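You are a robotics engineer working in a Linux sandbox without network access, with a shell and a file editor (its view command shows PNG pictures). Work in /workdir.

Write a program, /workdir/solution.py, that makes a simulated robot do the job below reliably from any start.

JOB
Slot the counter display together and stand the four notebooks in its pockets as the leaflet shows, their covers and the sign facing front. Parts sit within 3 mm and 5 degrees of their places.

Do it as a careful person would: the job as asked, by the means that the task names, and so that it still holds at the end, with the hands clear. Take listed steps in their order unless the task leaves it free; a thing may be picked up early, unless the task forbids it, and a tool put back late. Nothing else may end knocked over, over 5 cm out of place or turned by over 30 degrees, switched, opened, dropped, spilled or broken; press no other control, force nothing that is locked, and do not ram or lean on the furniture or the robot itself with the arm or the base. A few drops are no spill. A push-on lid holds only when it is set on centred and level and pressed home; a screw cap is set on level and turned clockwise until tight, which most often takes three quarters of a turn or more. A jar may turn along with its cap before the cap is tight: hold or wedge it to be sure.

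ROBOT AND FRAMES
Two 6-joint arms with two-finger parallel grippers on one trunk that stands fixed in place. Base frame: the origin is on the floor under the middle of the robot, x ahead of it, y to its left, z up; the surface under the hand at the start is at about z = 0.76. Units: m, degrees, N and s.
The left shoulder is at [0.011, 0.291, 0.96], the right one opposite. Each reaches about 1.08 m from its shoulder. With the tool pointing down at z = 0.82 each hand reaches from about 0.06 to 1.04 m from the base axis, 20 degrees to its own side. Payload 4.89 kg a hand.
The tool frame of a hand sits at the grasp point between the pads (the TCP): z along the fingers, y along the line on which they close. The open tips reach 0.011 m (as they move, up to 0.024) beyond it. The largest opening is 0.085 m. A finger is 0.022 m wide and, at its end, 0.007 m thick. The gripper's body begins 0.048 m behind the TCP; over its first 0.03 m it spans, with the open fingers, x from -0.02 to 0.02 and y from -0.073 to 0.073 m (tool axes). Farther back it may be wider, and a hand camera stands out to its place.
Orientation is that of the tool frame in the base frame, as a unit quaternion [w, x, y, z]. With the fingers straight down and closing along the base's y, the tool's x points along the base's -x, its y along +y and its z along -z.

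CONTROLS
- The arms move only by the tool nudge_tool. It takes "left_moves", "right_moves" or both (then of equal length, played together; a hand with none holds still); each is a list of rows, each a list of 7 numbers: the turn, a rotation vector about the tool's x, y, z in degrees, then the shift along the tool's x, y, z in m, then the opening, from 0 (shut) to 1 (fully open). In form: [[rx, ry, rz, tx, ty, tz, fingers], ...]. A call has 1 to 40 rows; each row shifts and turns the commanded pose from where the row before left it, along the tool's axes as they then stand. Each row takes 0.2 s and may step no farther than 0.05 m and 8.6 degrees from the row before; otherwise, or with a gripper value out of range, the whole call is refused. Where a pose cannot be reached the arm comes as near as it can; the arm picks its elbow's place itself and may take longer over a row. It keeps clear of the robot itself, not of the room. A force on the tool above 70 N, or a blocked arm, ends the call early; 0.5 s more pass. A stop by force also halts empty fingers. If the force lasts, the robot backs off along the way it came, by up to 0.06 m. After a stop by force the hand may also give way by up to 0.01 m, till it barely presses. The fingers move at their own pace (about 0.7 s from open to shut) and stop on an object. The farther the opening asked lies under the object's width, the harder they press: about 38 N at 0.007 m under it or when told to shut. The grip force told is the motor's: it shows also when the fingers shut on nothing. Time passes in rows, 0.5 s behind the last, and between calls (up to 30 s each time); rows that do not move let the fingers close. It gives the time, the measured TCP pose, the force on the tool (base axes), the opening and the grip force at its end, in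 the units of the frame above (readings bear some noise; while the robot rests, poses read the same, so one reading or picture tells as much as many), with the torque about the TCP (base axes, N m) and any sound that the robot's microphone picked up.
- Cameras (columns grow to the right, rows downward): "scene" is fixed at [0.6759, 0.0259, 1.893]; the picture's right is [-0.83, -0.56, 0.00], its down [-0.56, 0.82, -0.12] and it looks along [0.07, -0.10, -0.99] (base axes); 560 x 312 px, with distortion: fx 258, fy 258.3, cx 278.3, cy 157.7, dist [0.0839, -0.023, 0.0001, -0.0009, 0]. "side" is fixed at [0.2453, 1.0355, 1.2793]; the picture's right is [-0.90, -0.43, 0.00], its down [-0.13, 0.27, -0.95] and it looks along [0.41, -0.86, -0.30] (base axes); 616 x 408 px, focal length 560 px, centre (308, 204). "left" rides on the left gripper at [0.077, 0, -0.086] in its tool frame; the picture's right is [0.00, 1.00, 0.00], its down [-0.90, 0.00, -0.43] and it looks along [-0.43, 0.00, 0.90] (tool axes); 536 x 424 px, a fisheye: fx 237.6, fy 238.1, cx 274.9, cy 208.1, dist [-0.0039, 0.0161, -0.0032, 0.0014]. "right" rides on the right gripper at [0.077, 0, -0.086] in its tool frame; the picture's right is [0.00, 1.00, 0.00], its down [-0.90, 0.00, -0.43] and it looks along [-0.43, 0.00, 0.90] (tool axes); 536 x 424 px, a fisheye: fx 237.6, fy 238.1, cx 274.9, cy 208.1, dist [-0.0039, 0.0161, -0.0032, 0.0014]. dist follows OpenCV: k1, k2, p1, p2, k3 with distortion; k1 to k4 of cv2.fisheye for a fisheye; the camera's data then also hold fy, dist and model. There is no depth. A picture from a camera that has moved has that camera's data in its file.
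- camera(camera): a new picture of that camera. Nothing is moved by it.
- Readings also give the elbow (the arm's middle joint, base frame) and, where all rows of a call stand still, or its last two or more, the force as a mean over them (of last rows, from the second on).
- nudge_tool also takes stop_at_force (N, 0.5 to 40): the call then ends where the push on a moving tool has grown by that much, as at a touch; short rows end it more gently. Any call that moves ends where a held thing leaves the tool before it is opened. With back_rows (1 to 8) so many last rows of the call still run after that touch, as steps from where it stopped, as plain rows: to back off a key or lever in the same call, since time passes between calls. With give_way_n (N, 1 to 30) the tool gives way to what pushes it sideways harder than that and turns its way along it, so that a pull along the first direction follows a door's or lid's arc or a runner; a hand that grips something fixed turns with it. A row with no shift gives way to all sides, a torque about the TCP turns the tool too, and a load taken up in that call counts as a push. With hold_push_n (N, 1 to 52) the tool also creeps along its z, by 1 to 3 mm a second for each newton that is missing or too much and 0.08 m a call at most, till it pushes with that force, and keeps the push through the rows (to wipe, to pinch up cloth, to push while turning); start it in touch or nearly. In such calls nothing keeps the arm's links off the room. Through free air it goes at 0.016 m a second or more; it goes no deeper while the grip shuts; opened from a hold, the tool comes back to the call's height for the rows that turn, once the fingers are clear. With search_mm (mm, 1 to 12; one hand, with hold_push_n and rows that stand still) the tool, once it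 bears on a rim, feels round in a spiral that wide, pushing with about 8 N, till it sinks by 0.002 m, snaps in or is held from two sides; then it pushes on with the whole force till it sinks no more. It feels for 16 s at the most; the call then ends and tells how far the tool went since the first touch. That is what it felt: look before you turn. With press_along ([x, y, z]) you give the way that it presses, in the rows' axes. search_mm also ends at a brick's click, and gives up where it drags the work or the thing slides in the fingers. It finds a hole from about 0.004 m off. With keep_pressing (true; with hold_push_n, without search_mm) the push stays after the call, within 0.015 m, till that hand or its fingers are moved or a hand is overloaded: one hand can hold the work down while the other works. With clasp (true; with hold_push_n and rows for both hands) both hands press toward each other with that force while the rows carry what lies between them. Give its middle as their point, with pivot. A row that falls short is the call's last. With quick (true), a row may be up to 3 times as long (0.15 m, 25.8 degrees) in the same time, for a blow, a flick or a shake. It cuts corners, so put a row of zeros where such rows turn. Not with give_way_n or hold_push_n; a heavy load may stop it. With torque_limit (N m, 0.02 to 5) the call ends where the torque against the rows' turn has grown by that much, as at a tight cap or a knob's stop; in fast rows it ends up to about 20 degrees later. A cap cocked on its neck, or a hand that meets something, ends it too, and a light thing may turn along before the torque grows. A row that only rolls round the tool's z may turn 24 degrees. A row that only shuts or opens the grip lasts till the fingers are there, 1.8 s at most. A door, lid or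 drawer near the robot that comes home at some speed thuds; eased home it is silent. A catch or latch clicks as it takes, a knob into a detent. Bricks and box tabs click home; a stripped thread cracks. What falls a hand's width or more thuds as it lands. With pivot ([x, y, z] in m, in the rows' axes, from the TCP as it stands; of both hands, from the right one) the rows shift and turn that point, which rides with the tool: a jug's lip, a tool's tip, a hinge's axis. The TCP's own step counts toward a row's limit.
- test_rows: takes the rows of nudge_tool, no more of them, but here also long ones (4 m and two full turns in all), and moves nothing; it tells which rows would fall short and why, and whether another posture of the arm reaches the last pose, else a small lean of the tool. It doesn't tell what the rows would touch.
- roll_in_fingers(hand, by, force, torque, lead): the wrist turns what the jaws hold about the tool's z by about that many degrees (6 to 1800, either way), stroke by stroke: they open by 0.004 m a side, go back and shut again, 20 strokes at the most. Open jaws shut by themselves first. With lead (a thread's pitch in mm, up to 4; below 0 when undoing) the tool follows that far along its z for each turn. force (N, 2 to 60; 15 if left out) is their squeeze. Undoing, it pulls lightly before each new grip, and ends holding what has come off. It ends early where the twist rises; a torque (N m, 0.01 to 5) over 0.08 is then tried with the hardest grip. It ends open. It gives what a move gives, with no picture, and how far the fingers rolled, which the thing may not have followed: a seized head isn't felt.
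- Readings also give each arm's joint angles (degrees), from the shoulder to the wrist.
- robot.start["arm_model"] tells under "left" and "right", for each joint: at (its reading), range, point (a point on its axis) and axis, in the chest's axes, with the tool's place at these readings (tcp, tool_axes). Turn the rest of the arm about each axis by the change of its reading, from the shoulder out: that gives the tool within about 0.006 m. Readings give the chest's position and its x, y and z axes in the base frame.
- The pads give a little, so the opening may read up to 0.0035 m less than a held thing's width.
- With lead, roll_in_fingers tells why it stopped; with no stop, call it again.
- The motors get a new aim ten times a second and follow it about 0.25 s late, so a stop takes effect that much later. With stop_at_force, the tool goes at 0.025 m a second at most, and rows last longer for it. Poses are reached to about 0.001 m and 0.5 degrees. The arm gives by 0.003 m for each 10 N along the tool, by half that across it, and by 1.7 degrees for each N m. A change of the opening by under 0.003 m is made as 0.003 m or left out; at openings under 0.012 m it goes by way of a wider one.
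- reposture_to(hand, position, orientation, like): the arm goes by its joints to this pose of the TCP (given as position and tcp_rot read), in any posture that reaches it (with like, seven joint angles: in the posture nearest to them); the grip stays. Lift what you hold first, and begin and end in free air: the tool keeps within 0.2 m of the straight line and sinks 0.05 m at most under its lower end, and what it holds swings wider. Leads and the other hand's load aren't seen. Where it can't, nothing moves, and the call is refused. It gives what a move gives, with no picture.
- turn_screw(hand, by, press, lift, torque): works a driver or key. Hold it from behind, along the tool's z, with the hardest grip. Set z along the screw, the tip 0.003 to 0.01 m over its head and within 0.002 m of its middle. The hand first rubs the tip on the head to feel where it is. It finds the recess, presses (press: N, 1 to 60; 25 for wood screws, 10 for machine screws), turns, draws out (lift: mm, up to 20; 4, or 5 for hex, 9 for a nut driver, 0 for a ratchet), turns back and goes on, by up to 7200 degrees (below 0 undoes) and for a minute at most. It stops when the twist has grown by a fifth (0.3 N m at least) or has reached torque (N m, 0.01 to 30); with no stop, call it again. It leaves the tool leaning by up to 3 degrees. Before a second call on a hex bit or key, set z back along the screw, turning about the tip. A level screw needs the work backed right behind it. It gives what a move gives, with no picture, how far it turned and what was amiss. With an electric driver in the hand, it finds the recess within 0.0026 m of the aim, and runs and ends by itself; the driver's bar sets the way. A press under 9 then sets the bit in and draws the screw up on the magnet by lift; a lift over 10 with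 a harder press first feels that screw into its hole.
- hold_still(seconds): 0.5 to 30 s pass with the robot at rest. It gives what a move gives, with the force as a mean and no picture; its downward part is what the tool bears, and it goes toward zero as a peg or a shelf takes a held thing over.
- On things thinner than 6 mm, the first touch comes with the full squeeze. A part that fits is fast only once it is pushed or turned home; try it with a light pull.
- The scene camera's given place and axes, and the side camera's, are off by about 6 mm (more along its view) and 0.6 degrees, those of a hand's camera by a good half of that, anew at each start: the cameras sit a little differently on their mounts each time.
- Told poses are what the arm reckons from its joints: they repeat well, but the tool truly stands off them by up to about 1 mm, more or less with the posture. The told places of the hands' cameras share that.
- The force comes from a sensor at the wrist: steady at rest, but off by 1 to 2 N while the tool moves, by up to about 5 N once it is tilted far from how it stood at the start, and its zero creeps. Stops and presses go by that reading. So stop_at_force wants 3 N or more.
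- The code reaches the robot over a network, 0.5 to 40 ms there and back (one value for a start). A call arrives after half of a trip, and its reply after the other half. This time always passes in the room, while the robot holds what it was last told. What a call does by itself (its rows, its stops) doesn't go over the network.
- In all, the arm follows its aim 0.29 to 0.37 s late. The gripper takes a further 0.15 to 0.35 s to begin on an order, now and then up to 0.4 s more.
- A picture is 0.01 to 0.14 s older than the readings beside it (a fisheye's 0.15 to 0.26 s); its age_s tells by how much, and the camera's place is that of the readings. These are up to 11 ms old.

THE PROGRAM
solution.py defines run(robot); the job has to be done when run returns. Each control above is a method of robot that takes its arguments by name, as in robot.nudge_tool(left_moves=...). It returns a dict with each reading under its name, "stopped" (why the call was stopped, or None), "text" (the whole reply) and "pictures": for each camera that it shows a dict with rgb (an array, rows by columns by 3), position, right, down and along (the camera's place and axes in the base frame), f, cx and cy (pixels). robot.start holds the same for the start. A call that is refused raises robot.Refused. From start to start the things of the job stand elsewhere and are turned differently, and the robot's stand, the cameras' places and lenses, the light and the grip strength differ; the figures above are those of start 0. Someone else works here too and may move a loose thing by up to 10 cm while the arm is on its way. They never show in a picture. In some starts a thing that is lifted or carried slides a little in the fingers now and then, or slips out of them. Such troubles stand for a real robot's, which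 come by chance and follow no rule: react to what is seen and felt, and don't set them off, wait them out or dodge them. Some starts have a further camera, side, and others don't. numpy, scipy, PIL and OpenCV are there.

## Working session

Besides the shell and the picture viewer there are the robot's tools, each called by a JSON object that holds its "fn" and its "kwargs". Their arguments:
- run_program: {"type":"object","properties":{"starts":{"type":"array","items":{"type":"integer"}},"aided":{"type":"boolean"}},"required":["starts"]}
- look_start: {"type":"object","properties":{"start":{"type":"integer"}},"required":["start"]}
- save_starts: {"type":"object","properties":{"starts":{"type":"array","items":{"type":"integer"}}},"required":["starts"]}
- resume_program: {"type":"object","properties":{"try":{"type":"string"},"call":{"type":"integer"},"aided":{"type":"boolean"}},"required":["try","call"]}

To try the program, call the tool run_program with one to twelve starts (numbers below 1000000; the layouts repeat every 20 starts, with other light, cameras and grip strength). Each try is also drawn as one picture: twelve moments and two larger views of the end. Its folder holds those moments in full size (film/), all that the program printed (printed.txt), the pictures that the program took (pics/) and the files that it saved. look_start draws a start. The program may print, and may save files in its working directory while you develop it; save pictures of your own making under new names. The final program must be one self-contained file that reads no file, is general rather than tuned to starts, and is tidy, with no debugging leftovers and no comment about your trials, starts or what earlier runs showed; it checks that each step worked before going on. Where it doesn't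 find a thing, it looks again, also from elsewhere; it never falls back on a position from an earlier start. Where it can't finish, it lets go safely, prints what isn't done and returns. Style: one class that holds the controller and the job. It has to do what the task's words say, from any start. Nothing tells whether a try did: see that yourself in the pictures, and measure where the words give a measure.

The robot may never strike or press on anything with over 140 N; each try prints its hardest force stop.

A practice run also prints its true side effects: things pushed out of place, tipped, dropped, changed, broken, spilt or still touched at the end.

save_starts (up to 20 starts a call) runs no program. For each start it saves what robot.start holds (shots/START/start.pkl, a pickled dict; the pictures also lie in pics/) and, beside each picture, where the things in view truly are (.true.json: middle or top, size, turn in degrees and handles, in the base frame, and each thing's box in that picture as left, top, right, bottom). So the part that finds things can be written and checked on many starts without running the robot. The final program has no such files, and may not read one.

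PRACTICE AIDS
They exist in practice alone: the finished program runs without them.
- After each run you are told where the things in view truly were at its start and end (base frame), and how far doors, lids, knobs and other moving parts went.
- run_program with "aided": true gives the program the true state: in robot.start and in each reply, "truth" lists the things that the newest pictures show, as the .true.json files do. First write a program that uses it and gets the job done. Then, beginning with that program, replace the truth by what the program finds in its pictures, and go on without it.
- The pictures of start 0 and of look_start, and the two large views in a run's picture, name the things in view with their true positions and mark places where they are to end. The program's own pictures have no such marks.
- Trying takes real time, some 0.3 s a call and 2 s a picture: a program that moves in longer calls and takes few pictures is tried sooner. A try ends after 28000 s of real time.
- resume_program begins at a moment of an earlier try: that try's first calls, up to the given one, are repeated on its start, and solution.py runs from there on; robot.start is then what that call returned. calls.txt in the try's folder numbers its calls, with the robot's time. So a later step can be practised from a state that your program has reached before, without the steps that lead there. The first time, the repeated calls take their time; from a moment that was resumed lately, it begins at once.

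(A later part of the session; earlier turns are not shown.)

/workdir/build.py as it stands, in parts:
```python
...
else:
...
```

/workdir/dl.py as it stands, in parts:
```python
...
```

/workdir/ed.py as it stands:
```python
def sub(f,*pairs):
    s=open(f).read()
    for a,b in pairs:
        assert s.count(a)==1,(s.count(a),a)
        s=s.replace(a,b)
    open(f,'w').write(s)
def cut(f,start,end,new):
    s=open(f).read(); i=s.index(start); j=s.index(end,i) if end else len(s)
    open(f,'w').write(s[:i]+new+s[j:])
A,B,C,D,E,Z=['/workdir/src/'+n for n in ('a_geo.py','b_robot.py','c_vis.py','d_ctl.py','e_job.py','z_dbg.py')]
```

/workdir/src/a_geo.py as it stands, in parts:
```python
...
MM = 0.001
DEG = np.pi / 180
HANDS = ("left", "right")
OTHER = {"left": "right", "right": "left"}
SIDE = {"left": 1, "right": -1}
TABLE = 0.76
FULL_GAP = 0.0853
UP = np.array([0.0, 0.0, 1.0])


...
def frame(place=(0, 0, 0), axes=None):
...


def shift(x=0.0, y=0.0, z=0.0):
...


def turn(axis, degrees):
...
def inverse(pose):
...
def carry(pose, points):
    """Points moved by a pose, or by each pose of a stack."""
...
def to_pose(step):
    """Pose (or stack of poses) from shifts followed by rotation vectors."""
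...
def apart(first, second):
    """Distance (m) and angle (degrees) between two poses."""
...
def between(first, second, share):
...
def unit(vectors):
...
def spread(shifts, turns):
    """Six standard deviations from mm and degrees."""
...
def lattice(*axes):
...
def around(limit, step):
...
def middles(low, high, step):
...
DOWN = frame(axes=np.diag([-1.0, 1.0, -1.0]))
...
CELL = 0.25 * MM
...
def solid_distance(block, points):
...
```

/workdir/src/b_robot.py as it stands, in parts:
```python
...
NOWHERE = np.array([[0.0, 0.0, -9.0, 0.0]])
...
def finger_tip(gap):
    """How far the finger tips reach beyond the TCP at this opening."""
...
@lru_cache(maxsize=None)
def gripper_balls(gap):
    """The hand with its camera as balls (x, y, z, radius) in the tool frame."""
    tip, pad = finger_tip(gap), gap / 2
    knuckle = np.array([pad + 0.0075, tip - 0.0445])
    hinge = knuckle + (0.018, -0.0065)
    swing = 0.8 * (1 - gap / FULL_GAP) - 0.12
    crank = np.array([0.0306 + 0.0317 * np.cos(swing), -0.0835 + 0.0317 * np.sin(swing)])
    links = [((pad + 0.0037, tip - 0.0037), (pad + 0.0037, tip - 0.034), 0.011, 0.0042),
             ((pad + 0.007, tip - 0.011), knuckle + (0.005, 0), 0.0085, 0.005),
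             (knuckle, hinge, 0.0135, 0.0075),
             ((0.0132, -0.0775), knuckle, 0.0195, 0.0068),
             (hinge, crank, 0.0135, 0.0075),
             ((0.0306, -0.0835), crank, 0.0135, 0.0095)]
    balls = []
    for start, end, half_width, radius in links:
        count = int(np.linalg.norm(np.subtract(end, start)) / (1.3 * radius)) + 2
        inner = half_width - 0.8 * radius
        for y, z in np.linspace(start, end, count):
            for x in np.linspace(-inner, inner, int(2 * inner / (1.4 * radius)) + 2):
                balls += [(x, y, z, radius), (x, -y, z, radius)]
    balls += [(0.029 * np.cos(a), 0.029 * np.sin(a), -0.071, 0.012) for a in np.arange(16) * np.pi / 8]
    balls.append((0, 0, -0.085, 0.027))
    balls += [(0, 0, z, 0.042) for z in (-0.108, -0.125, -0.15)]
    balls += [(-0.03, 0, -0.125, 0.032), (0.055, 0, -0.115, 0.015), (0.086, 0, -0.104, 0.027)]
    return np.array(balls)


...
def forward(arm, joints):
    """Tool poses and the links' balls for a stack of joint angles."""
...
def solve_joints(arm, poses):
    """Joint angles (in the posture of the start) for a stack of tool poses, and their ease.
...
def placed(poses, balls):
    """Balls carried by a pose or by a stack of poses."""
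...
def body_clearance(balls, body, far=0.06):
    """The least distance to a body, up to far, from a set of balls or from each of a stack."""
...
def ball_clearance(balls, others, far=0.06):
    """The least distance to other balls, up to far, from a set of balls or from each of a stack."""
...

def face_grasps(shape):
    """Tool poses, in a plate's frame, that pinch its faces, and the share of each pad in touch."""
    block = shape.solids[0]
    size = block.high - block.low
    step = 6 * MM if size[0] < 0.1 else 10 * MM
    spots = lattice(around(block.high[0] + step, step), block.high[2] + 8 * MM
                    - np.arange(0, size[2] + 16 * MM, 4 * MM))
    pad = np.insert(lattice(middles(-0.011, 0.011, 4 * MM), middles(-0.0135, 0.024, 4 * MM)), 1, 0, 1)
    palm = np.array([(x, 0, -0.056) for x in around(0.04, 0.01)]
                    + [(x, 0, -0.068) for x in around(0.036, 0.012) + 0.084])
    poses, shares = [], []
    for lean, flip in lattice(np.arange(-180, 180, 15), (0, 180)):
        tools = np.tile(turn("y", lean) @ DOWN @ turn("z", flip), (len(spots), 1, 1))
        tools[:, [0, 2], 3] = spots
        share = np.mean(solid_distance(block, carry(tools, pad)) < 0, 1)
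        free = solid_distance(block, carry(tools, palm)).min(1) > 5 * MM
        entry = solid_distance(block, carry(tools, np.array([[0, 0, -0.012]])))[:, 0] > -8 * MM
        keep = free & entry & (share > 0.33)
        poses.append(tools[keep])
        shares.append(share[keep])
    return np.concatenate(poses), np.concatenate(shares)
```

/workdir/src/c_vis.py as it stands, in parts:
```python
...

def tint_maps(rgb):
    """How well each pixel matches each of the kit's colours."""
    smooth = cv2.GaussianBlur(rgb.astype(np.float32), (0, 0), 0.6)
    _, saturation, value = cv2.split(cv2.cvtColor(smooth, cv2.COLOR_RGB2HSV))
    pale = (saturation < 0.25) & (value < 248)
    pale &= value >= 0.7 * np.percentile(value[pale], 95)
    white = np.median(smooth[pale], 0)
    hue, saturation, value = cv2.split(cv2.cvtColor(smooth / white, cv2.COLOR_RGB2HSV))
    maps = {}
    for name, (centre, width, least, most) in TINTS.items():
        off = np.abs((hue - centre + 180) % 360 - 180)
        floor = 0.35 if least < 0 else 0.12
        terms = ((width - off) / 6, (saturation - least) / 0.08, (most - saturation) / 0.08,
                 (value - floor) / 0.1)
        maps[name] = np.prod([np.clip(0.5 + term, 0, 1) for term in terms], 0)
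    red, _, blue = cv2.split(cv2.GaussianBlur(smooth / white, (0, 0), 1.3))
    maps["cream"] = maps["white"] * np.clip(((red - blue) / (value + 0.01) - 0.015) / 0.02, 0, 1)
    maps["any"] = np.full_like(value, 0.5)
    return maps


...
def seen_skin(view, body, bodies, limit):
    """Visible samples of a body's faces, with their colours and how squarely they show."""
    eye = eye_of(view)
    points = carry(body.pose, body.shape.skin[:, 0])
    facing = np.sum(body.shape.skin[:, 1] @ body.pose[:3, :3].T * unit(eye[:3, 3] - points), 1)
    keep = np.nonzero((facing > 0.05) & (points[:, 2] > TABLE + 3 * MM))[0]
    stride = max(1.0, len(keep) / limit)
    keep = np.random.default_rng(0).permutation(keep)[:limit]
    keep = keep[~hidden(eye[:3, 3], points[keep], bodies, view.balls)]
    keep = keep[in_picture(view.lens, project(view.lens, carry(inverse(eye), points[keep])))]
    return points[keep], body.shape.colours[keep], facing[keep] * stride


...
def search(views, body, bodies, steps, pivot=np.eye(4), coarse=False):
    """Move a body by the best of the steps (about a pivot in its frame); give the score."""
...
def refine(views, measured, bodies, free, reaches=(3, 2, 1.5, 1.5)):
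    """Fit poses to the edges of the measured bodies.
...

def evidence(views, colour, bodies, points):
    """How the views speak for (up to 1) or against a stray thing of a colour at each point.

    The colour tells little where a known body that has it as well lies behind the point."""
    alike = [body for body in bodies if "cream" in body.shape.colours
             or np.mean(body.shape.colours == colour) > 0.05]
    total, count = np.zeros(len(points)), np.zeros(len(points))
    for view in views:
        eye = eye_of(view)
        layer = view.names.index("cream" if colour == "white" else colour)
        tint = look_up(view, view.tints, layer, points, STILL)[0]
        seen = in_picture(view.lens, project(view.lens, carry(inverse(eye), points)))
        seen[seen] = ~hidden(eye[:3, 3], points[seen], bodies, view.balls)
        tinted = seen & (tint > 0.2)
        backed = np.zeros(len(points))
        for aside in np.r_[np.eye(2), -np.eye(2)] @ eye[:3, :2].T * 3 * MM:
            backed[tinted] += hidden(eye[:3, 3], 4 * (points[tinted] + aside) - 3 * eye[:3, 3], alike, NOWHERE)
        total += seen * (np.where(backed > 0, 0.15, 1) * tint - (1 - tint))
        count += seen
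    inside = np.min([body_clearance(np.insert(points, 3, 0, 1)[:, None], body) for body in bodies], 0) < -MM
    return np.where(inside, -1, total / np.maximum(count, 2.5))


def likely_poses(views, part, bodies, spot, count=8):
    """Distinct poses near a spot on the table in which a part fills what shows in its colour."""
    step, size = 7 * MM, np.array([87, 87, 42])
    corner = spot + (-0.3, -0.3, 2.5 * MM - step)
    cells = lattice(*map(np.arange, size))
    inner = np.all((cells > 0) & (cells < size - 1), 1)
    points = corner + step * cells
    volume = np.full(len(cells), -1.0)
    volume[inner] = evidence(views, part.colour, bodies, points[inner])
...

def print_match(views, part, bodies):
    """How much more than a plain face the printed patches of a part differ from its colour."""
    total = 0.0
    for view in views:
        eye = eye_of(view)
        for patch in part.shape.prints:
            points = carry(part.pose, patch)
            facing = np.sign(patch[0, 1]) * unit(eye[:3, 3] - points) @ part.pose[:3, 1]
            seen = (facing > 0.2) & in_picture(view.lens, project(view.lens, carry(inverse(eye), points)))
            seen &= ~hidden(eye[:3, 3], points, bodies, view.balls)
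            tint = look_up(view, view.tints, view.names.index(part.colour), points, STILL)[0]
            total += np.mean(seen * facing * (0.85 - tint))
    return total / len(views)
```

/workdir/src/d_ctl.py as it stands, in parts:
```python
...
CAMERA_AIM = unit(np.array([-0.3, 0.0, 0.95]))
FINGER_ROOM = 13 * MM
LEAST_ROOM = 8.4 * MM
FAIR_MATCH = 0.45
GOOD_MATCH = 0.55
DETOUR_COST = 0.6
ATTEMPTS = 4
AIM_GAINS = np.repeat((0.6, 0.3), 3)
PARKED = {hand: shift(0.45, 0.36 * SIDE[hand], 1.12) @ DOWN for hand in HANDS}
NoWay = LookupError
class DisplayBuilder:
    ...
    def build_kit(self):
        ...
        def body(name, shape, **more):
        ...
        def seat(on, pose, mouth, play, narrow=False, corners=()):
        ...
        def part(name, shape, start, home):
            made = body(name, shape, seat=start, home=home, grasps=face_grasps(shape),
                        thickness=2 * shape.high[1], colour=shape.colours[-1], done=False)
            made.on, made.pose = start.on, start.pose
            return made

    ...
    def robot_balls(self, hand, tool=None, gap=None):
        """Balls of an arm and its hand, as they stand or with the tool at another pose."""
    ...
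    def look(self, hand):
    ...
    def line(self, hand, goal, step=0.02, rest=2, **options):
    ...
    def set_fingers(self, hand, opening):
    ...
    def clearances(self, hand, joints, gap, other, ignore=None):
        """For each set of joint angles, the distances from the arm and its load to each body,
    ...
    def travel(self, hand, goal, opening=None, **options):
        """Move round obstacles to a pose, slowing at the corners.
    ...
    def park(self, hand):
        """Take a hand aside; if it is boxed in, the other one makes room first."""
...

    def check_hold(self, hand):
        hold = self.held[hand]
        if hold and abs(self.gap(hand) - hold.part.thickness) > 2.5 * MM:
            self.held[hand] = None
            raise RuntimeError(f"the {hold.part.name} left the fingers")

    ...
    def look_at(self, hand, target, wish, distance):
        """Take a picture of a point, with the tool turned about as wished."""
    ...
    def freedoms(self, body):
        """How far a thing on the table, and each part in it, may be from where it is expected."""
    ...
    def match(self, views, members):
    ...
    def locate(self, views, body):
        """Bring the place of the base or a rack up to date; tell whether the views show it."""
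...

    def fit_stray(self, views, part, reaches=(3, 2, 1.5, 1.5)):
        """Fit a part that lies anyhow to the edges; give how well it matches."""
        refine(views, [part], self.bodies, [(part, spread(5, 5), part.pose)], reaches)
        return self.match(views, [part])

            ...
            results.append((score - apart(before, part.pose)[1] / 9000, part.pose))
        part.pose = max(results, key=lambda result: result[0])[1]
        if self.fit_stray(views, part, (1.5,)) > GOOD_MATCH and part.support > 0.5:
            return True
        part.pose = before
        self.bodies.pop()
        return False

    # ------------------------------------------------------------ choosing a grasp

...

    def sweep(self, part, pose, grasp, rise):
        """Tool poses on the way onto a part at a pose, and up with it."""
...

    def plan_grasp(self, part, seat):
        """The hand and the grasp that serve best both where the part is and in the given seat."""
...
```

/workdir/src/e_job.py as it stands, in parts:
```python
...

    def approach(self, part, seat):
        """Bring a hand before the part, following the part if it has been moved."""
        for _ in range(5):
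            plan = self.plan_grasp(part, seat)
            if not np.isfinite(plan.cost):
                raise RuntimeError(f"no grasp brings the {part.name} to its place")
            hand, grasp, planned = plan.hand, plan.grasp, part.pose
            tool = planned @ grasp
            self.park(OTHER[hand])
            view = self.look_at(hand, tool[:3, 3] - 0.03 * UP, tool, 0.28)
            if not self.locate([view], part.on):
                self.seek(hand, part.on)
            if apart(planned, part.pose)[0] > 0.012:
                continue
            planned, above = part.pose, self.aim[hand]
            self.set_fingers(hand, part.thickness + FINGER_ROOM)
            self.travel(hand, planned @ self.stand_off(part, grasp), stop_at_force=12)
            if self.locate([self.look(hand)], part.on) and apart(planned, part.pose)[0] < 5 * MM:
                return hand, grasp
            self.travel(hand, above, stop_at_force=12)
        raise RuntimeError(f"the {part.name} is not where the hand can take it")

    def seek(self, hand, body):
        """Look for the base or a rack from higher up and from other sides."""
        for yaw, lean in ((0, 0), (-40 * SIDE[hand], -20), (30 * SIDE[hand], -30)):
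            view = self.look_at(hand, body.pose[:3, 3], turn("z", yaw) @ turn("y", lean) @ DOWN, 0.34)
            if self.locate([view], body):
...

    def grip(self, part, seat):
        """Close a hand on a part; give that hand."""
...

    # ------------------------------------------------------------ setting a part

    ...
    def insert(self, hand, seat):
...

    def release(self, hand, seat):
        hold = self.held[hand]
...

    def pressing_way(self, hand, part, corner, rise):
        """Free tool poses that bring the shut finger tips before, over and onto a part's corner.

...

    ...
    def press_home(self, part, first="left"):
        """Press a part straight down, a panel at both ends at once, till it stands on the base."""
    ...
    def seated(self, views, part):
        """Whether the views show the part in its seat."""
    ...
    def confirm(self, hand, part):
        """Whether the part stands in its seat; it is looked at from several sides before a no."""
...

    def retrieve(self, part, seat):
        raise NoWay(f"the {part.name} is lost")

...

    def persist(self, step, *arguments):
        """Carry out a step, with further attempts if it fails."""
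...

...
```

View /workdir/v/show.png

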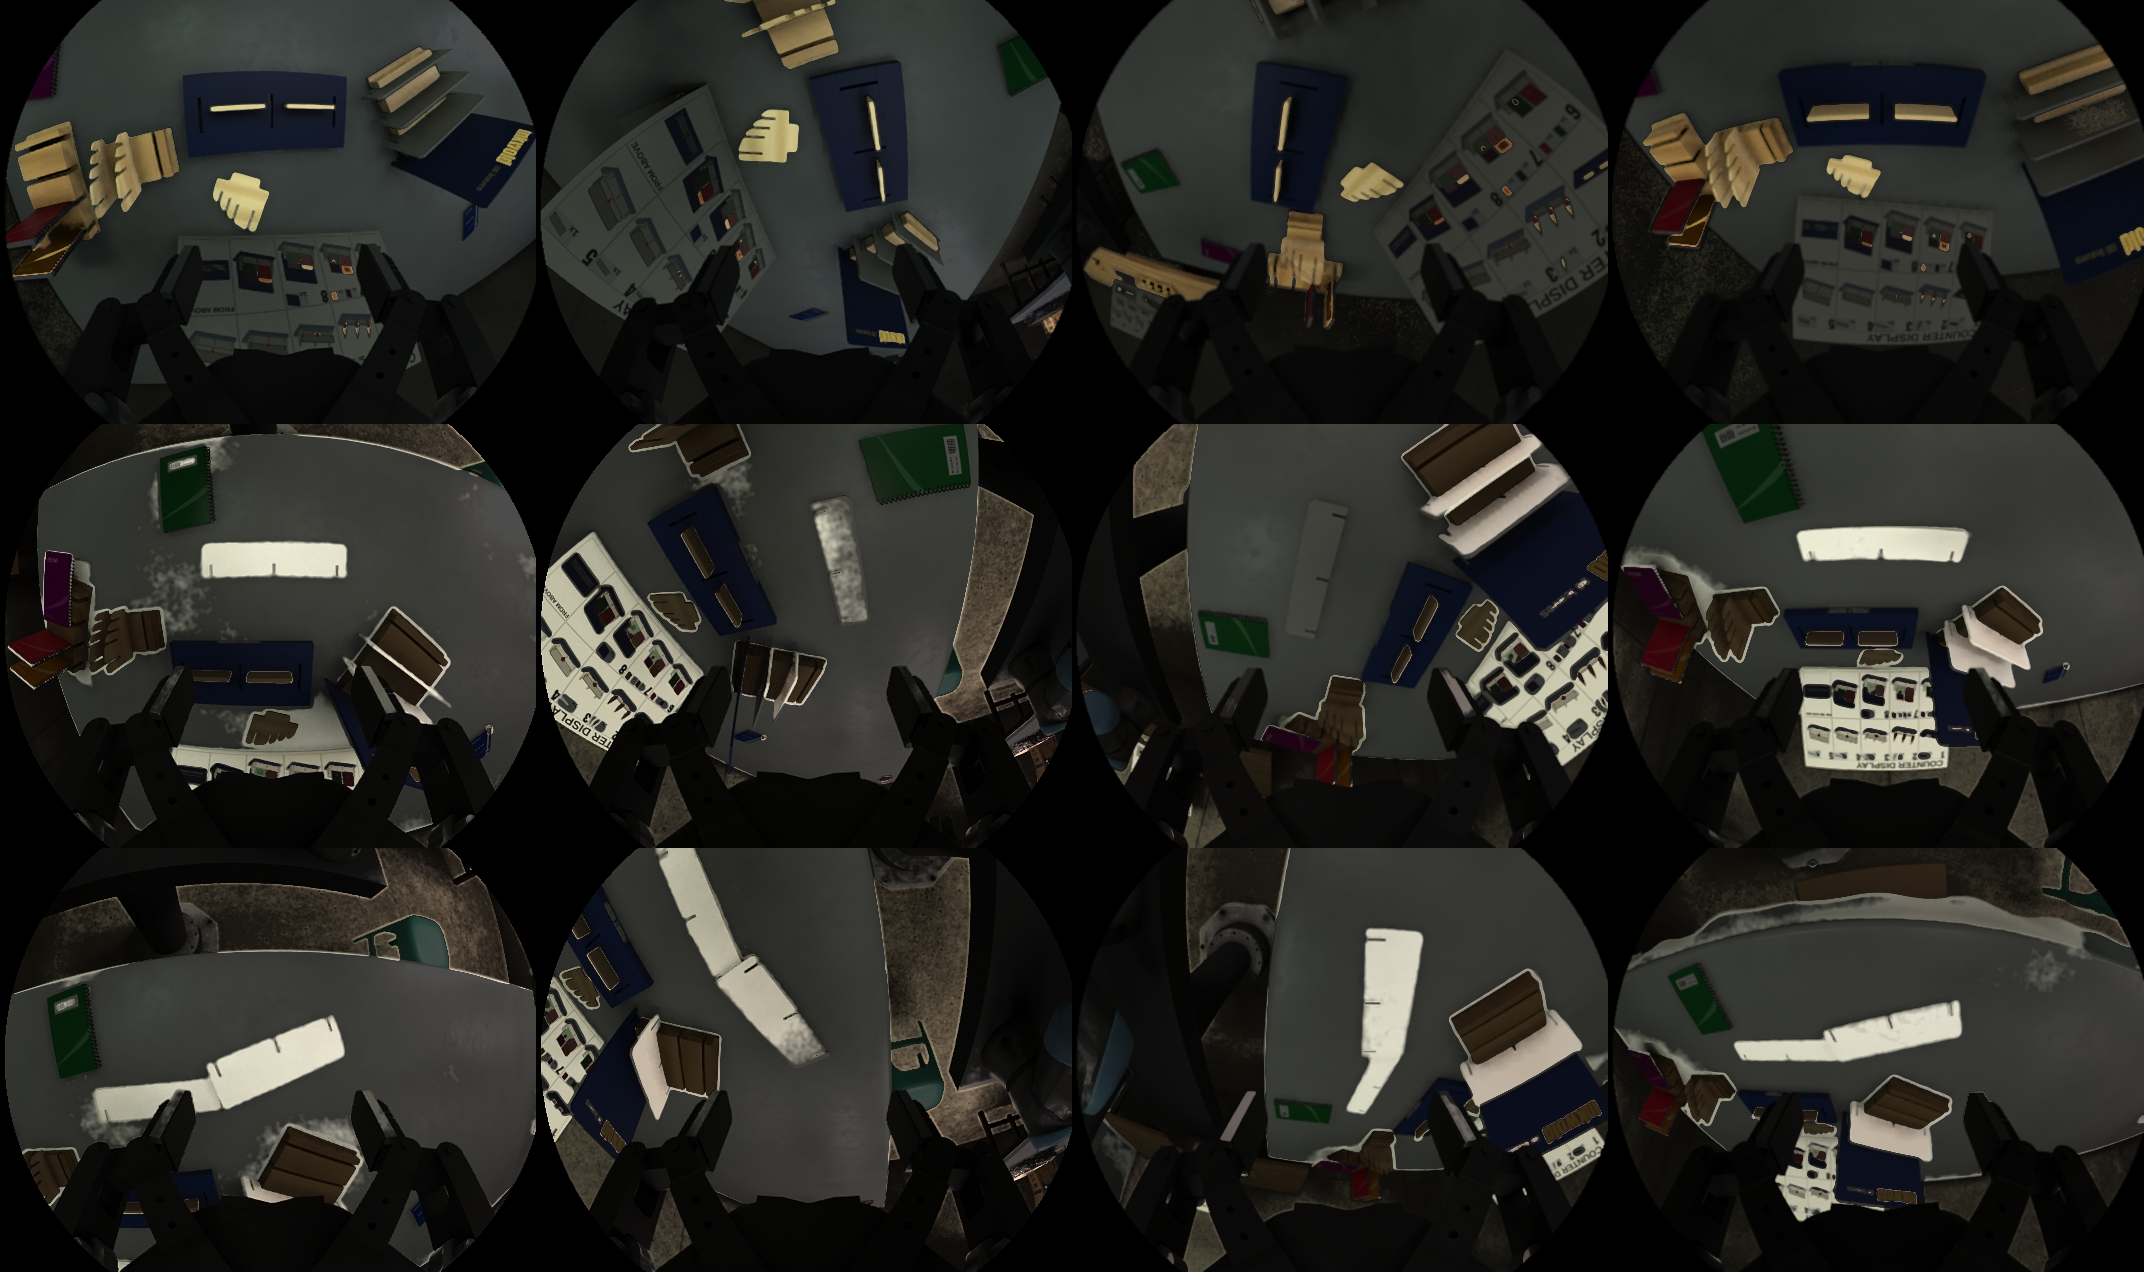

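```bash
cd /workdir && python3 - <<'EOF'
from ed import *
sub(C,('''    red, _, blue = cv2.split(cv2.GaussianBlur(smooth / white, (0, 0), 1.3))
    maps["cream"] = maps["white"] * np.clip(((red - blue) / (value + 0.01) - 0.015) / 0.02, 0, 1)
''','''    maps["cream"] = maps["white"] * warmth(smooth / white, maps["white"] > 0.8)
'''),
('''def tint_maps(rgb):''','''def warmth(balanced, pale):
    """How clearly each pixel is warmer than the pale pixels far around it, from 0 to 1."""
    red, green, blue = cv2.split(cv2.GaussianBlur(balanced, (0, 0), 1.3))
    level = np.clip(128 + 1000 * (red - blue) / (green + 0.01), 0, 255)
    neutral = 255 * (np.indices(pale[::8, ::8].shape).sum(0) % 2)
    usual = cv2.medianBlur(np.where(pale[::8, ::8], level[::8, ::8], neutral).astype(np.uint8), 27)
    return np.clip((level - cv2.resize(np.clip(usual, 90, 145), level.shape[::-1]) - 13) / 20, 0, 1)


def tint_maps(rgb):'''),
('''    facing = np.sum(body.shape.skin[:, 1] @ body.pose[:3, :3].T * unit(eye[:3, 3] - points), 1)
    keep = np.nonzero((facing > 0.05) & (points[:, 2] > TABLE + 3 * MM))[0]
''','''    normals = body.shape.skin[:, 1] @ body.pose[:3, :3].T
    facing = np.sum(normals * unit(eye[:3, 3] - points), 1)
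    keep = np.nonzero((facing > 0.05) & ((points[:, 2] > TABLE + 3 * MM) | (normals[:, 2] > 0.7)))[0]
'''))
cut(C,'def likely_poses','def print_match','''def likely_poses(views, part, bodies, spot):
    """Distinct poses near a spot on the table in which a part fills what shows in its colour.

    Gives a rating, the pose and its play, for poses flat on the table and for others."""
    step, size = 7 * MM, np.array([87, 87, 42])
    corner = spot + (-0.3, -0.3, part.thickness / 2 - step)
    cells = lattice(*map(np.arange, size))
    inner = np.all((cells > 0) & (cells < size - 1), 1)
    points = corner + step * cells
    volume = np.full(len(cells), -1.0)
    volume[inner] = evidence(views, part.colour, bodies, points[inner])
    chance = np.random.default_rng(0)
    middle = (part.shape.low + part.shape.high) / 2
    plate = chance.permutation(part.shape.skin[part.shape.skin[:, 1, 1] > 0.5, 0])[:120] * (1, 0, 1) - middle

    def rate(poses):
        index = np.clip(np.rint((carry(poses, plate) - corner) / step), 0, size - 1).astype(int)
        return volume.reshape(size)[tuple(np.moveaxis(index, -1, 0))].mean(1)

    for play, number, count in ((FLAT_PLAY, 2000, 4), (FREE_PLAY, 6000, 8)):
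        flat = play is FLAT_PLAY
        odds = (np.maximum(volume, 0) ** 2 + 1e-12) * ((cells[:, 2] == 1) | (not flat))
        yaws, spins, slopes, faces = chance.uniform(-1, 1, (4, number))
        slopes = np.where(faces > 0, 1, -1) * (np.pi / 2 if flat else np.arcsin(np.abs(slopes) ** 0.5))
        turns = Rotation.from_euler("ZXY", np.c_[np.pi * yaws, slopes, np.pi * spins]).as_rotvec()
        poses = to_pose(np.c_[points[chance.choice(len(points), number, p=odds / odds.sum())], turns])
        scores = rate(poses)
        for scale in np.geomspace(6, 0.5, 80):
            trials = poses @ to_pose(jitter(chance, scale * play, len(poses)))
            ratings = rate(trials)
            poses = np.where((ratings > scores)[:, None, None], trials, poses)
            best = np.argsort(-np.maximum(ratings, scores))[:int(0.97 * len(poses))]
            poses, scores = poses[best], np.maximum(ratings, scores)[best]
        while len(poses) and count:
            yield scores[0], poses[0] @ frame(-middle), play
            distinct = np.linalg.norm(carry(poses, plate) - carry(poses[0], plate), axis=2).max(1) > 0.025
            poses, scores, count = poses[distinct], scores[distinct], count - 1


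''')
sub(C,('''def evidence(''','''FLAT_PLAY = spread((5, 1e-3, 5), (1e-3, 5, 1e-3))
FREE_PLAY = spread((5, 3, 5), (3, 5, 3))


def jitter(chance, play, count):
    """Random steps, each along some of the six freedoms."""
    return chance.normal(0, play, (count, 6)) * (chance.random((count, 6)) < 0.6)


def evidence('''))
cut(D,'    def fit_stray','    # ------------------------------------------------------------ choosing','''    def fit_stray(self, views, part, play, reaches=(3, 2, 1.5, 1.5)):
        """Fit a part that is in no seat to the edges; give how well it matches."""
        refine(views, [part], self.bodies, [(part, play, part.pose)], reaches)
        return self.match(views, [part])

    def hunt(self, views, part, spot):
        """Search near a spot for a fallen part, which may lie in any way; tell whether it shows."""
        middle, before = frame((part.shape.low + part.shape.high) / 2), part.pose
        candidates = list(likely_poses(views, part, self.bodies, spot))
        self.bodies.append(part)
        chance, results = np.random.default_rng(0), []
        for rating, part.pose, play in candidates:
            for scale in (1, 0.7, 0.5, 0.3):
                search(views, part, self.bodies, jitter(chance, scale * play, 300), middle, scale > 0.3)
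            score = self.fit_stray(views, part, play) + 0.3 * rating + 0.03 * (play is FLAT_PLAY)
            results.append((score, part.pose, play))
        _, pose, play = max(results, key=lambda result: result[0])
        results = []
        for flip in (np.eye(4), turn("x", 180), turn("y", 180), turn("z", 180)):
            part.pose = pose @ middle @ flip @ inverse(middle)
            score = self.fit_stray(views, part, play, (4, 3, 2, 1.5)) + print_match(views, part, self.bodies)
            results.append((score - apart(before, part.pose)[1] / 9000, part.pose))
        part.pose = max(results, key=lambda result: result[0])[1]
        if self.fit_stray(views, part, play, (1.5,)) > GOOD_MATCH and part.support > 0.5:
            return True
        part.pose = before
        self.bodies.pop()
        return False

''')
EOF
python3 build.py; python3 t_hunt.py 021
```

```text
2007 lines
021_start14 012 green notebook True [0.85 0.71] sup 0.77 print 0.95 normal [-0.  0.  1.] vs truth [ 0.35 -0.94 -2.12] yaw -0.2 tilt 90 10s
021_start14 015 purple notebook True [0.92 0.74] sup 0.76 print 0.47 normal [-0.    0.01 -1.  ] vs truth [-0.65 -0.56 -0.57] yaw -0.1 tilt 90 10s
021_start14 018 left cheek True [0.97 0.6 ] sup 0.65 print 0.00 normal [ 0.  0. -1.] vs truth [ 0.27 -0.93 -1.61] yaw -35.1 tilt 90 9s
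021_start14 021 low panel True [0.99 0.77] sup 0.90 print 0.00 normal [0. 0. 1.] vs truth [ 0.18 -0.29 -1.6 ] yaw -0.3 tilt 90 10s
021_start14 024 medium panel True [1.   0.71] sup 0.66 print 0.00 normal [-0.  0. -1.] vs truth [ 1.41 -0.24 -3.61] yaw 0.6 tilt 90 11s
021_start9 012 green notebook True [0.8  0.72] sup 0.79 print 1.02 normal [0. 0. 1.] vs truth [ 0.2  -0.05 -1.97] yaw 0.5 tilt 90 10s
021_start9 015 purple notebook True [0.92 0.77] sup 0.82 print 0.45 normal [-0.  0. -1.] vs truth [-0.59 -0.56 -1.96] yaw 0.0 tilt 90 10s
021_start9 018 left cheek True [0.97 0.62] sup 0.74 print 0.00 normal [ 0. -0.  1.] vs truth [ 0.32 -0.14 -1.47] yaw -4.4 tilt 90 9s
021_start9 021 low panel True [0.99 0.71] sup 0.85 print 0.00 normal [-0. -0.  1.] vs truth [-0.08 -0.   -1.46] yaw 0.4 tilt 90 10s
021_start9 024 medium panel True [1.   0.74] sup 0.73 print 0.00 normal [-0.  0. -1.] vs truth [ 1.48 -0.22 -3.47] yaw -0.1 tilt 89 10s
```

```bash
cd /workdir && python3 - <<'EOF'
from ed import *
cut(B,'def face_grasps','', '''def face_grasps(shape):
    """Tool poses, in a plate's frame, that pinch its faces; those on the middle of its top cost least."""
    block = shape.solids[0]
    size = block.high - block.low
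    step = 6 * MM if size[0] < 0.1 else 10 * MM
    spots = lattice(around(block.high[0] + step, step), block.high[2] + 8 * MM
                    - np.arange(0, size[2] + 16 * MM, 4 * MM))
    pad = np.insert(lattice(middles(-0.011, 0.011, 4 * MM), middles(-0.0135, 0.024, 4 * MM)), 1, 0, 1)
    palm = np.array([(x, 0, -0.056) for x in around(0.04, 0.01)]
                    + [(x, 0, -0.068) for x in around(0.036, 0.012) + 0.084])
    poses, costs = [], []
    for lean, flip in lattice(np.arange(-180, 180, 15), (0, 180)):
        tools = np.tile(turn("y", lean) @ DOWN @ turn("z", flip), (len(spots), 1, 1))
        tools[:, [0, 2], 3] = spots
        share = np.mean(solid_distance(block, carry(tools, pad)) < 0, 1)
        free = solid_distance(block, carry(tools, palm)).min(1) > 5 * MM
        entry = solid_distance(block, carry(tools, np.array([[0, 0, -0.012]])))[:, 0] > -8 * MM
        cost = 3 * np.maximum(0, 0.65 - share) + 0.5 * (abs(lean) * DEG + np.abs(spots[:, 0]) / block.high[0])
        keep = free & entry & (share > 0.33)
        poses.append(tools[keep])
        costs.append(cost[keep])
    return Record(poses=np.concatenate(poses), costs=np.concatenate(costs), width=size[1],
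                  opening=size[1] + FINGER_ROOM, sink=0.0)


def edge_grasps(shape):
    """Tool poses that bring the open finger tips to a face of a plate, beside two opposite edges.

    From there they sink past the edges. Only a cheek's tab and a low enough panel fit between them."""
    if shape.high[0] < 0.046 + CELL:
        width, across, spots = 0.05, 0, [(0, 0, z * MM) for z in (4, 1)]
    else:
        width, across = shape.high[2], 90
        spots = [(x * MM, 0, width / 2) for x in (-80, -60, -40, 40, 60, 80) if width < FULL_GAP - 4 * MM]
    opening = min(FULL_GAP, width + FINGER_ROOM)
    options = lattice(range(len(spots)), (-90, 90), (-90, 90), around(30, 10))
    poses = [frame(spots[int(spot)]) @ turn("y", across) @ turn("x", face) @ turn("z", flip)
             @ shift(z=-shape.high[1]) @ turn("y", lean) @ shift(z=-finger_tip(opening))
             for spot, face, flip, lean in options]
    return Record(poses=np.reshape(poses, (-1, 4, 4)), costs=np.abs(options[:, 3]) / 30, width=width,
                  opening=opening, sink=8 * MM)


def tip_pose(lean, yaw, toward):
    """A shut hand that leans away from a thing which lies along x, before (1) or behind (-1) it.

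    Its tip's corner nearest to the thing is at the origin; also gives that corner's height over
    the tip's lowest one."""
    tool = turn("y", -toward * lean) @ turn("z", yaw) @ DOWN
    corners = carry(tool, lattice((-0.011, 0.011), (-0.0075, 0.0075), [finger_tip(0)]))
    x, _, z = corners[np.argmax(toward * corners[:, 0])]
    return shift(-x, 0, -z) @ tool, z - corners[:, 2].min()
''')
sub(A,('FULL_GAP = 0.0853\n','FULL_GAP = 0.0853\nFINGER_ROOM = 13 * MM\n'))
sub(D,('FINGER_ROOM = 13 * MM\n',''),
('grasps=face_grasps(shape),','faces=face_grasps(shape), edges=edge_grasps(shape),'),
('abs(self.gap(hand) - hold.part.thickness) > 2.5 * MM','not -4 * MM < self.gap(hand) - hold.width < 2.5 * MM or hold and self.gap(hand) < 1.5 * MM'))
cut(D,'    def plan_grasp','', '''    def choose_grasp(self, part, grasps, places, hands=HANDS, beside=NOWHERE, fits=None):
        """The hand and the grasp that serve best at all places, each a pose of the part and a rise.

        beside has balls, in the part's frame, that the hand has to keep off; fits is a further test."""
        poses, gap = grasps.poses, grasps.opening
        stations = [station for pose, rise in places for station in (pose, shift(z=rise) @ pose)]
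        from_above = np.all([(pose @ poses)[:, 2, 2] < 0.05 for pose, _ in places], 0)
        costs = []
        for hand in hands if len(poses) else ():
            solved = [solve_joints(self.arms[hand], station @ poses) for station in stations]
            ease = np.min([ease for _, ease in solved], 0)
            roll = np.max([np.abs(joints[:, 5]) for joints, _ in solved], 0)
            cost = grasps.costs + np.maximum(0, 35 - ease) / 25 + 0.03 * roll ** 2
            cost += 0.2 * (SIDE[hand] * (stations[0][1, 3] - stations[-1][1, 3]) < 0)
            costs += list(np.where((ease > 10) & from_above, cost, np.inf))
        order = np.argsort(costs)[:np.isfinite(costs).sum()]
        others = [body for body in self.bodies if body is not part]
        best = Record(cost=np.inf, hand=None)
        for first in range(0, len(order), 100):
            batch = order[first:first + 100]
            if costs[batch[0]] > best.cost:
                break
            local = placed(poses[batch % len(poses)], gripper_balls(gap))
            room = np.full(len(batch), 8 * MM)
            for pose, _ in places:
                balls = np.concatenate([carry(pose, local[..., :3]), local[..., 3:]], -1)
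                room = np.minimum(room, (balls[..., 2] - balls[..., 3]).min(1) - self.table)
                for body in others:
                    if np.linalg.norm(body.pose[:2, 3] - pose[:2, 3]) < 0.45:
                        room = np.minimum(room, body_clearance(balls, body, 8 * MM))
            free = room > 3 * MM
            if free.any():
                room[free] = np.minimum(room[free], ball_clearance(local[free], beside, 0.016) / 2)
            for index, least in zip(batch, room):
                if least > 3 * MM and costs[index] + 60 * (8 * MM - least) < best.cost:
                    hand, grasp = hands[index // len(poses)], poses[index % len(poses)]
                    tools = np.concatenate([self.sweep(part, pose, grasp, rise) for pose, rise in places])
                    joints, ease = solve_joints(self.arms[hand], tools)
                    least = min(least, self.clearances(hand, joints, gap, NOWHERE, part).min())
                    cost = costs[index] + 60 * (8 * MM - least)
                    if least > 3 * MM and ease.min() > 10 and cost < best.cost and (not fits or fits(hand, grasp)):
                        best = Record(cost=cost, hand=hand, grasp=grasp, kind=grasps, final=False)
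        return best

    def plan_grasp(self, part, seat):
        """The hand and the grasp that serve best both where the part is and in the given seat."""
        rise = part.seat.hover if part.on else LIFT
        plan = self.choose_grasp(part, part.faces, [(part.pose, rise), (seat.on.pose @ seat.pose, seat.hover)])
        plan.final = True
        return plan
''')
sub(D,('ATTEMPTS = 4\n','ATTEMPTS = 4\nLIFT = 0.09\n'))
sub(D,('''        if hold and not -4 * MM < self.gap(hand) - hold.width < 2.5 * MM or hold and self.gap(hand) < 1.5 * MM:
''','''        if hold and not self.bears_on(hand, hold.width):
'''),('''    def check_hold(self''','''    def bears_on(self, hand, width):
        """Whether the shut fingers stand as far apart as a thing of that width keeps them."""
        return abs(self.gap(hand) - width) < (2.5 if width < 0.01 else 4.5) * MM

    def check_hold(self'''))
cut(E,'    def approach','    def seek','''    def approach(self, part, seat):
        """Bring a hand before the part, following the part if it has been moved; give the plan."""
        for _ in range(5):
            plan = self.plan_grasp(part, seat)
            if not plan.hand:
                raise RuntimeError(f"no grasp brings the {part.name} to its place")
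            hand, planned = plan.hand, part.pose
            tool = planned @ plan.grasp
            self.park(OTHER[hand])
            view = self.look_at(hand, tool[:3, 3] - 0.03 * UP, tool, 0.28)
            if not self.locate([view], part.on):
                self.seek(hand, part.on)
            if apart(planned, part.pose)[0] > 0.012:
                continue
            planned, above = part.pose, self.aim[hand]
            self.come_before(part, plan)
            if self.locate([self.look(hand)], part.on) and apart(planned, part.pose)[0] < 5 * MM:
                return plan
            self.travel(hand, above, stop_at_force=12)
        raise RuntimeError(f"the {part.name} is not where the hand can take it")

    def come_before(self, part, plan):
        self.set_fingers(plan.hand, plan.kind.opening)
        self.travel(plan.hand, part.pose @ self.stand_off(part, plan.grasp), stop_at_force=12)

''')
cut(E,'    def grip','    # ------------------------------------------------------------ setting','''    def grip(self, part, plan):
        """Slide the open fingers onto the part before them and shut them."""
        hand, kind = plan.hand, plan.kind
        stand_off, tool = part.pose @ self.stand_off(part, plan.grasp), part.pose @ plan.grasp
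        self.line(hand, stand_off, 0.006)
        blocked = self.line(hand, tool, 0.005, stop_at_force=6)
        if not blocked:
            if kind.sink:
                self.line(hand, tool @ shift(z=kind.sink), MM, stop_at_force=3)
            self.set_fingers(hand, 0.0)
        if blocked or not self.bears_on(hand, kind.width):
            self.set_fingers(hand, kind.opening)
            self.line(hand, stand_off, 0.01)
            raise RuntimeError(f"the fingers missed the {part.name}")
        grasp = inverse(part.pose) @ self.tool(hand) if kind.sink else plan.grasp
        self.held[hand] = Record(part=part, grasp=grasp, pose=inverse(grasp), width=kind.width, final=plan.final)
        part.on = None

    def lift(self, hand, rise):
        self.line(hand, shift(z=rise) @ self.aim[hand], 0.004)
        self.check_hold(hand)

    def pick(self, part, seat):
        """Take a part from its seat and lift it clear; give the hand that holds it."""
        plan = self.approach(part, seat)
        self.grip(part, plan)
        self.lift(plan.hand, part.seat.hover)
        return plan.hand

''')
cut(E,'    def release','    def pressing_way','''    def let_go(self, hand):
        hold = self.held[hand]
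        self.held[hand] = None
        self.set_fingers(hand, min(FULL_GAP, hold.width + LEAST_ROOM))
        away = self.aim[hand] @ inverse(hold.grasp) @ self.stand_off(hold.part, hold.grasp)
        if all(self.line(hand, away @ shift(z=-0.01), 0.005, 3, stop_at_force=force) for force in (4, 4, 8)):
            raise RuntimeError(f"the fingers do not come off the {hold.part.name}")

    def release(self, hand, seat):
        part = self.held[hand].part
        part.on, part.seat = seat.on, seat
        self.let_go(hand)

''')
cut(E,'    def retrieve','    def persist','''    # ------------------------------------------------------------ taking up a fallen part

    def trace(self, part):
        """Find a part that has left the fingers: first near where it was last, then further off."""
        last = np.r_[carry(part.pose, (part.shape.low + part.shape.high) / 2)[:2], self.table]
        self.bodies = [body for body in self.bodies if body is not part]
        for hand in HANDS:
            if self.aim[hand][2, 3] < self.table + 0.26:
                self.line(hand, shift(z=0.08) @ self.aim[hand], 0.008, stop_at_force=8)
        for aside in ((0, 0, 0), (-0.15, 0, 0), (0.05, -0.2, 0), (0.05, 0.2, 0)):
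            spot, views = last + aside, []
            for hand, yaw, lean in (("right", 0, 15), ("right", 80, -15), ("left", -80, -15), ("left", 0, -25)):
                self.park(OTHER[hand])
                wish = turn("z", yaw) @ turn("y", lean) @ DOWN
                views.append(self.look_at(hand, spot + 0.05 * UP, wish, 0.34))
            for holder in [self.base] + self.racks:
                if np.linalg.norm(holder.pose[:3, 3] - spot) < 0.3:
                    self.locate(views, holder)
            if self.hunt(views, part, spot):
                return
        raise NoWay(f"the {part.name} is lost")

    def arms_apart(self, ways, gaps, part):
        """The least distance between the arms, and from each to all but the part, at their tool poses."""
        room, balls = np.inf, {}
        for hand, tools in ways.items():
            joints, ease = solve_joints(self.arms[hand], tools)
            if ease.min() < 12:
                return -1.0
            balls[hand] = np.concatenate([placed(tools, gripper_balls(gaps[hand])),
                                          forward(self.arms[hand], joints)[1]], 1)
            room = min([room] + [body_clearance(balls[hand], body).min() for body in self.bodies if body is not part])
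        return min([room] + [ball_clearance(left, right) / 2 for left, right in zip(*balls.values())])

    def plan_tipping(self, part):
        """How one hand can stop an edge of a lying part while the other raises it by the opposite one."""
        plans, half = [], (part.shape.high - part.shape.low) / 2
        centre = part.pose @ frame(part.shape.low + half)
        face = np.sign(centre[2, 1])
        for spin in (0, 90, 180, 270):
            sheet = centre @ turn("y", spin) @ turn("x", -90 * face)
            length, breadth = half[[0, 2]] if spin % 180 == 0 else half[[2, 0]]
            foot = sheet @ shift(-length, 0, -half[1])
            if np.abs(carry(foot, [(0, breadth, 0), (0, -breadth, 0)])[:, 2] - self.table).max() > 4 * MM:
                continue
            hinge = shift(*foot[:2, 3], self.table) @ turn("z", np.arctan2(foot[1, 0], foot[0, 0]) / DEG)
            angles = np.linspace(np.arcsin(foot[2, 0]) / DEG, TIPPED, 5)
            rising = np.array([hinge @ shift(part.thickness * np.sin(angle * DEG)) @ turn("y", -angle)
                               for angle in angles])
            tipped = Record(shape=part.shape, pose=rising[-1] @ inverse(foot) @ part.pose)
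            path = carry(rising, np.array([[2 * length, 0, 2 * MM]]))[:, 0]
            skin = placed(rising[1:] @ inverse(foot) @ part.pose, np.insert(part.shape.skin[::5, 0], 3, 0, 1))
            if min(body_clearance(skin, body).min() for body in self.bodies if body is not part) < MM:
                continue
            stops, pushes = [], []
            for yaw in around(180, 45)[1:]:
                for lean in (12, 20):
                    tip, height = tip_pose(lean, yaw, 1)
                    stop = hinge @ shift(z=height) @ tip
                    palm = gripper_balls(0.0)[gripper_balls(0.0)[:, 2] < -0.01]
                    if height < 6 * MM and body_clearance(placed(stop, palm), tipped) > 0:
                        stops.append(stop[None])
                for lean in (15, 35):
                    pushes.append(np.array([frame(point, hinge[:3, :3]) @ tip_pose(slant, yaw, -1)[0]
                                            for point, slant in zip(path, np.linspace(4, lean, 5))]))
            for hand in HANDS:
                def rated(hand, ways):
                    for way in ways:
                        joints, ease = solve_joints(self.arms[hand], shift(z=6 * MM) @ way)
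                        room = self.clearances(hand, joints, 0.0, NOWHERE, part)[:, :-2].min() if ease.min() > 15 else 0
                        if room > 6 * MM:
                            yield np.maximum(0, 35 - ease.min()) / 25 + 0.03 * np.max(joints[:, 5] ** 2) + 30 * max(0, 0.02 - room), way
                for (first, stop), (second, push) in product(rated(hand, stops), rated(OTHER[hand], pushes)):
                    plans.append(Record(cost=first + second + 2 * abs(length - 0.07), hand=hand, stop=stop[0], push=push,
                                        hinge=hinge, tipped=tipped.pose))
        tried = []
        for plan in sorted(plans, key=lambda plan: plan.cost):
            hand, pusher = plan.hand, OTHER[plan.hand]
            ways = {hand: np.array([plan.stop] * 5), pusher: plan.push}
            if sum(plan.hinge is other.hinge and hand == other.hand for other in tried) > 1:
                continue
            if self.arms_apart(ways, dict.fromkeys(HANDS, 0.0), part) < 5 * MM:
                continue
            tried.append(plan)

            def fits(hand, grasp):
                ways = {hand: self.sweep(part, plan.tipped, grasp, 0)[:4], pusher: plan.push[[-1] * 4]}
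                return self.arms_apart(ways, {hand: part.faces.opening, pusher: 0.0}, part) > 4 * MM

            beside = placed(inverse(plan.tipped), self.robot_balls(pusher, plan.push[-1], 0.0))
            plan.grip = self.choose_grasp(part, part.faces, [(plan.tipped, LIFT)], [hand], beside, fits)
            if plan.grip.hand:
                return plan
        return None

    def touch_down(self, hand, tool):
        """Lower the shut fingers to a pose, or onto the table if that comes first."""
        self.set_fingers(hand, 0.0)
        self.travel(hand, shift(z=0.02) @ tool, stop_at_force=12)
        if self.line(hand, shift(z=5 * MM) @ tool, 0.004, 0, stop_at_force=4):
            raise RuntimeError(f"the {hand} hand touches something too early")
        if self.line(hand, shift(z=-5 * MM) @ tool, MM, stop_at_force=3):
            self.line(hand, shift(z=MM) @ self.aim[hand])

    def tip_up(self, part, plan):
        """Raise a lying part onto an edge with both hands, and grip it with the one that stopped it."""
        hand, pusher, along = plan.hand, OTHER[plan.hand], plan.hinge[:3, 0]
        self.park(pusher)
        self.touch_down(hand, frame(-4 * MM * along) @ plan.stop)
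        self.touch_down(pusher, frame(4 * MM * along) @ plan.push[0])
        if not self.line(pusher, frame(-0.022 * along) @ self.aim[pusher], MM, stop_at_force=4):
            raise RuntimeError(f"the fingers pass the edge of the {part.name}")
        slid = frame(along * (along @ (self.tool(pusher) - plan.push[0])[:3, 3]))
        foot, poses = (slid @ plan.hinge)[:3, 3], []
        for first, last in zip(plan.push, plan.push[1:]):
            for share in np.arange(1, 9) / 8:
                tool = slid @ between(first, last, share)
                poses.append(tool)
        raise NotImplementedError

    def meeting(self, part, hold, giver, grasp):
        """A pose of a held part in free air at which the other hand reaches a grasp; or None."""
        taker, middle = OTHER[giver], (part.shape.low + part.shape.high) / 2
        angles = lattice(around(150, 30), around(90, 22.5), around(90, 22.5))
        tools = to_pose(np.c_[0 * angles, Rotation.from_euler("ZYX", angles, degrees=True).as_rotvec()]) @ DOWN
        poses = tools @ inverse(grasp)
        poses[:, :3, 3] += carry(self.base.pose, (-0.2, 0, 0.24)) - carry(poses, middle[None])[:, 0]
        costs = 0
        for hand, held in ((giver, hold.grasp), (taker, grasp)):
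            joints, ease = solve_joints(self.arms[hand], poses @ held)
            costs = costs + np.where(ease > 20, np.maximum(0, 45 - ease) / 25 + 0.03 * joints[:, 5] ** 2, np.inf)
            costs += (poses @ held)[:, 2, 2] + np.maximum(0, SIDE[hand] * (poses @ held)[:, 1, 2])
        for index in np.argsort(costs)[:min(12, np.isfinite(costs).sum())]:
            giving, taking = (self.sweep(part, poses[index], held, 0)[[0, 2, 3]] for held in (hold.grasp, grasp))
            ways = {giver: giving[[0, 0, 0, 1, 2]], taker: taking[[2, 1, 0, 0, 0]]}
            gaps = {giver: round(min(FULL_GAP, hold.width + LEAST_ROOM), 3), taker: part.faces.opening}
            if self.arms_apart(ways, gaps, part) > 4 * MM:
                return poses[index]
        return None

    def hand_over(self, giver, seat):
        """Pass the held part to the other hand, with a grasp that serves in the seat if there is one."""
        hold, taker = self.held[giver], OTHER[giver]
        part = hold.part
        beside = placed(hold.grasp, gripper_balls(round(min(FULL_GAP, hold.width + LEAST_ROOM), 3)))

        def fits(_, grasp):
            return self.meeting(part, hold, giver, grasp) is not None

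        plan = self.choose_grasp(part, part.faces, [(seat.on.pose @ seat.pose, seat.hover)], [taker], beside, fits)
        if not plan.hand:
            raise NoWay(f"the {part.name} cannot be passed on")
        plan.final = True
        self.park(taker)
        self.travel(giver, self.meeting(part, hold, giver, plan.grasp) @ inverse(hold.pose))
        self.come_before(part, plan)
        self.grip(part, plan)
        self.let_go(giver)
        self.park(giver)
        return taker

    def retrieve(self, part, seat):
        raise NoWay(f"the {part.name} is lost")

    def move(self, part, seat):
        """Take a part to a seat, from where the last attempt left it, and check that it stands there."""
        hand = next((hand for hand in HANDS if self.held[hand]), None)
        if hand is None and part.on is None:
            self.retrieve(part, seat)
        if hand is None and part.seat is seat and seat.corners:
            hand = "right"
            self.seek(hand, seat.on)
        else:
            hand = hand or self.pick(part, seat)
            self.insert(hand, seat)
            self.release(hand, seat)
        if seat.corners:
            self.park(OTHER[hand])
            self.press_home(part, hand)
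        elif self.seated([self.look(hand), self.look(OTHER[hand])], part):
            return
        if not self.confirm(hand, part):
            raise RuntimeError(f"the {part.name} does not sit right")

''')
EOF
```

```text
(no output)
```

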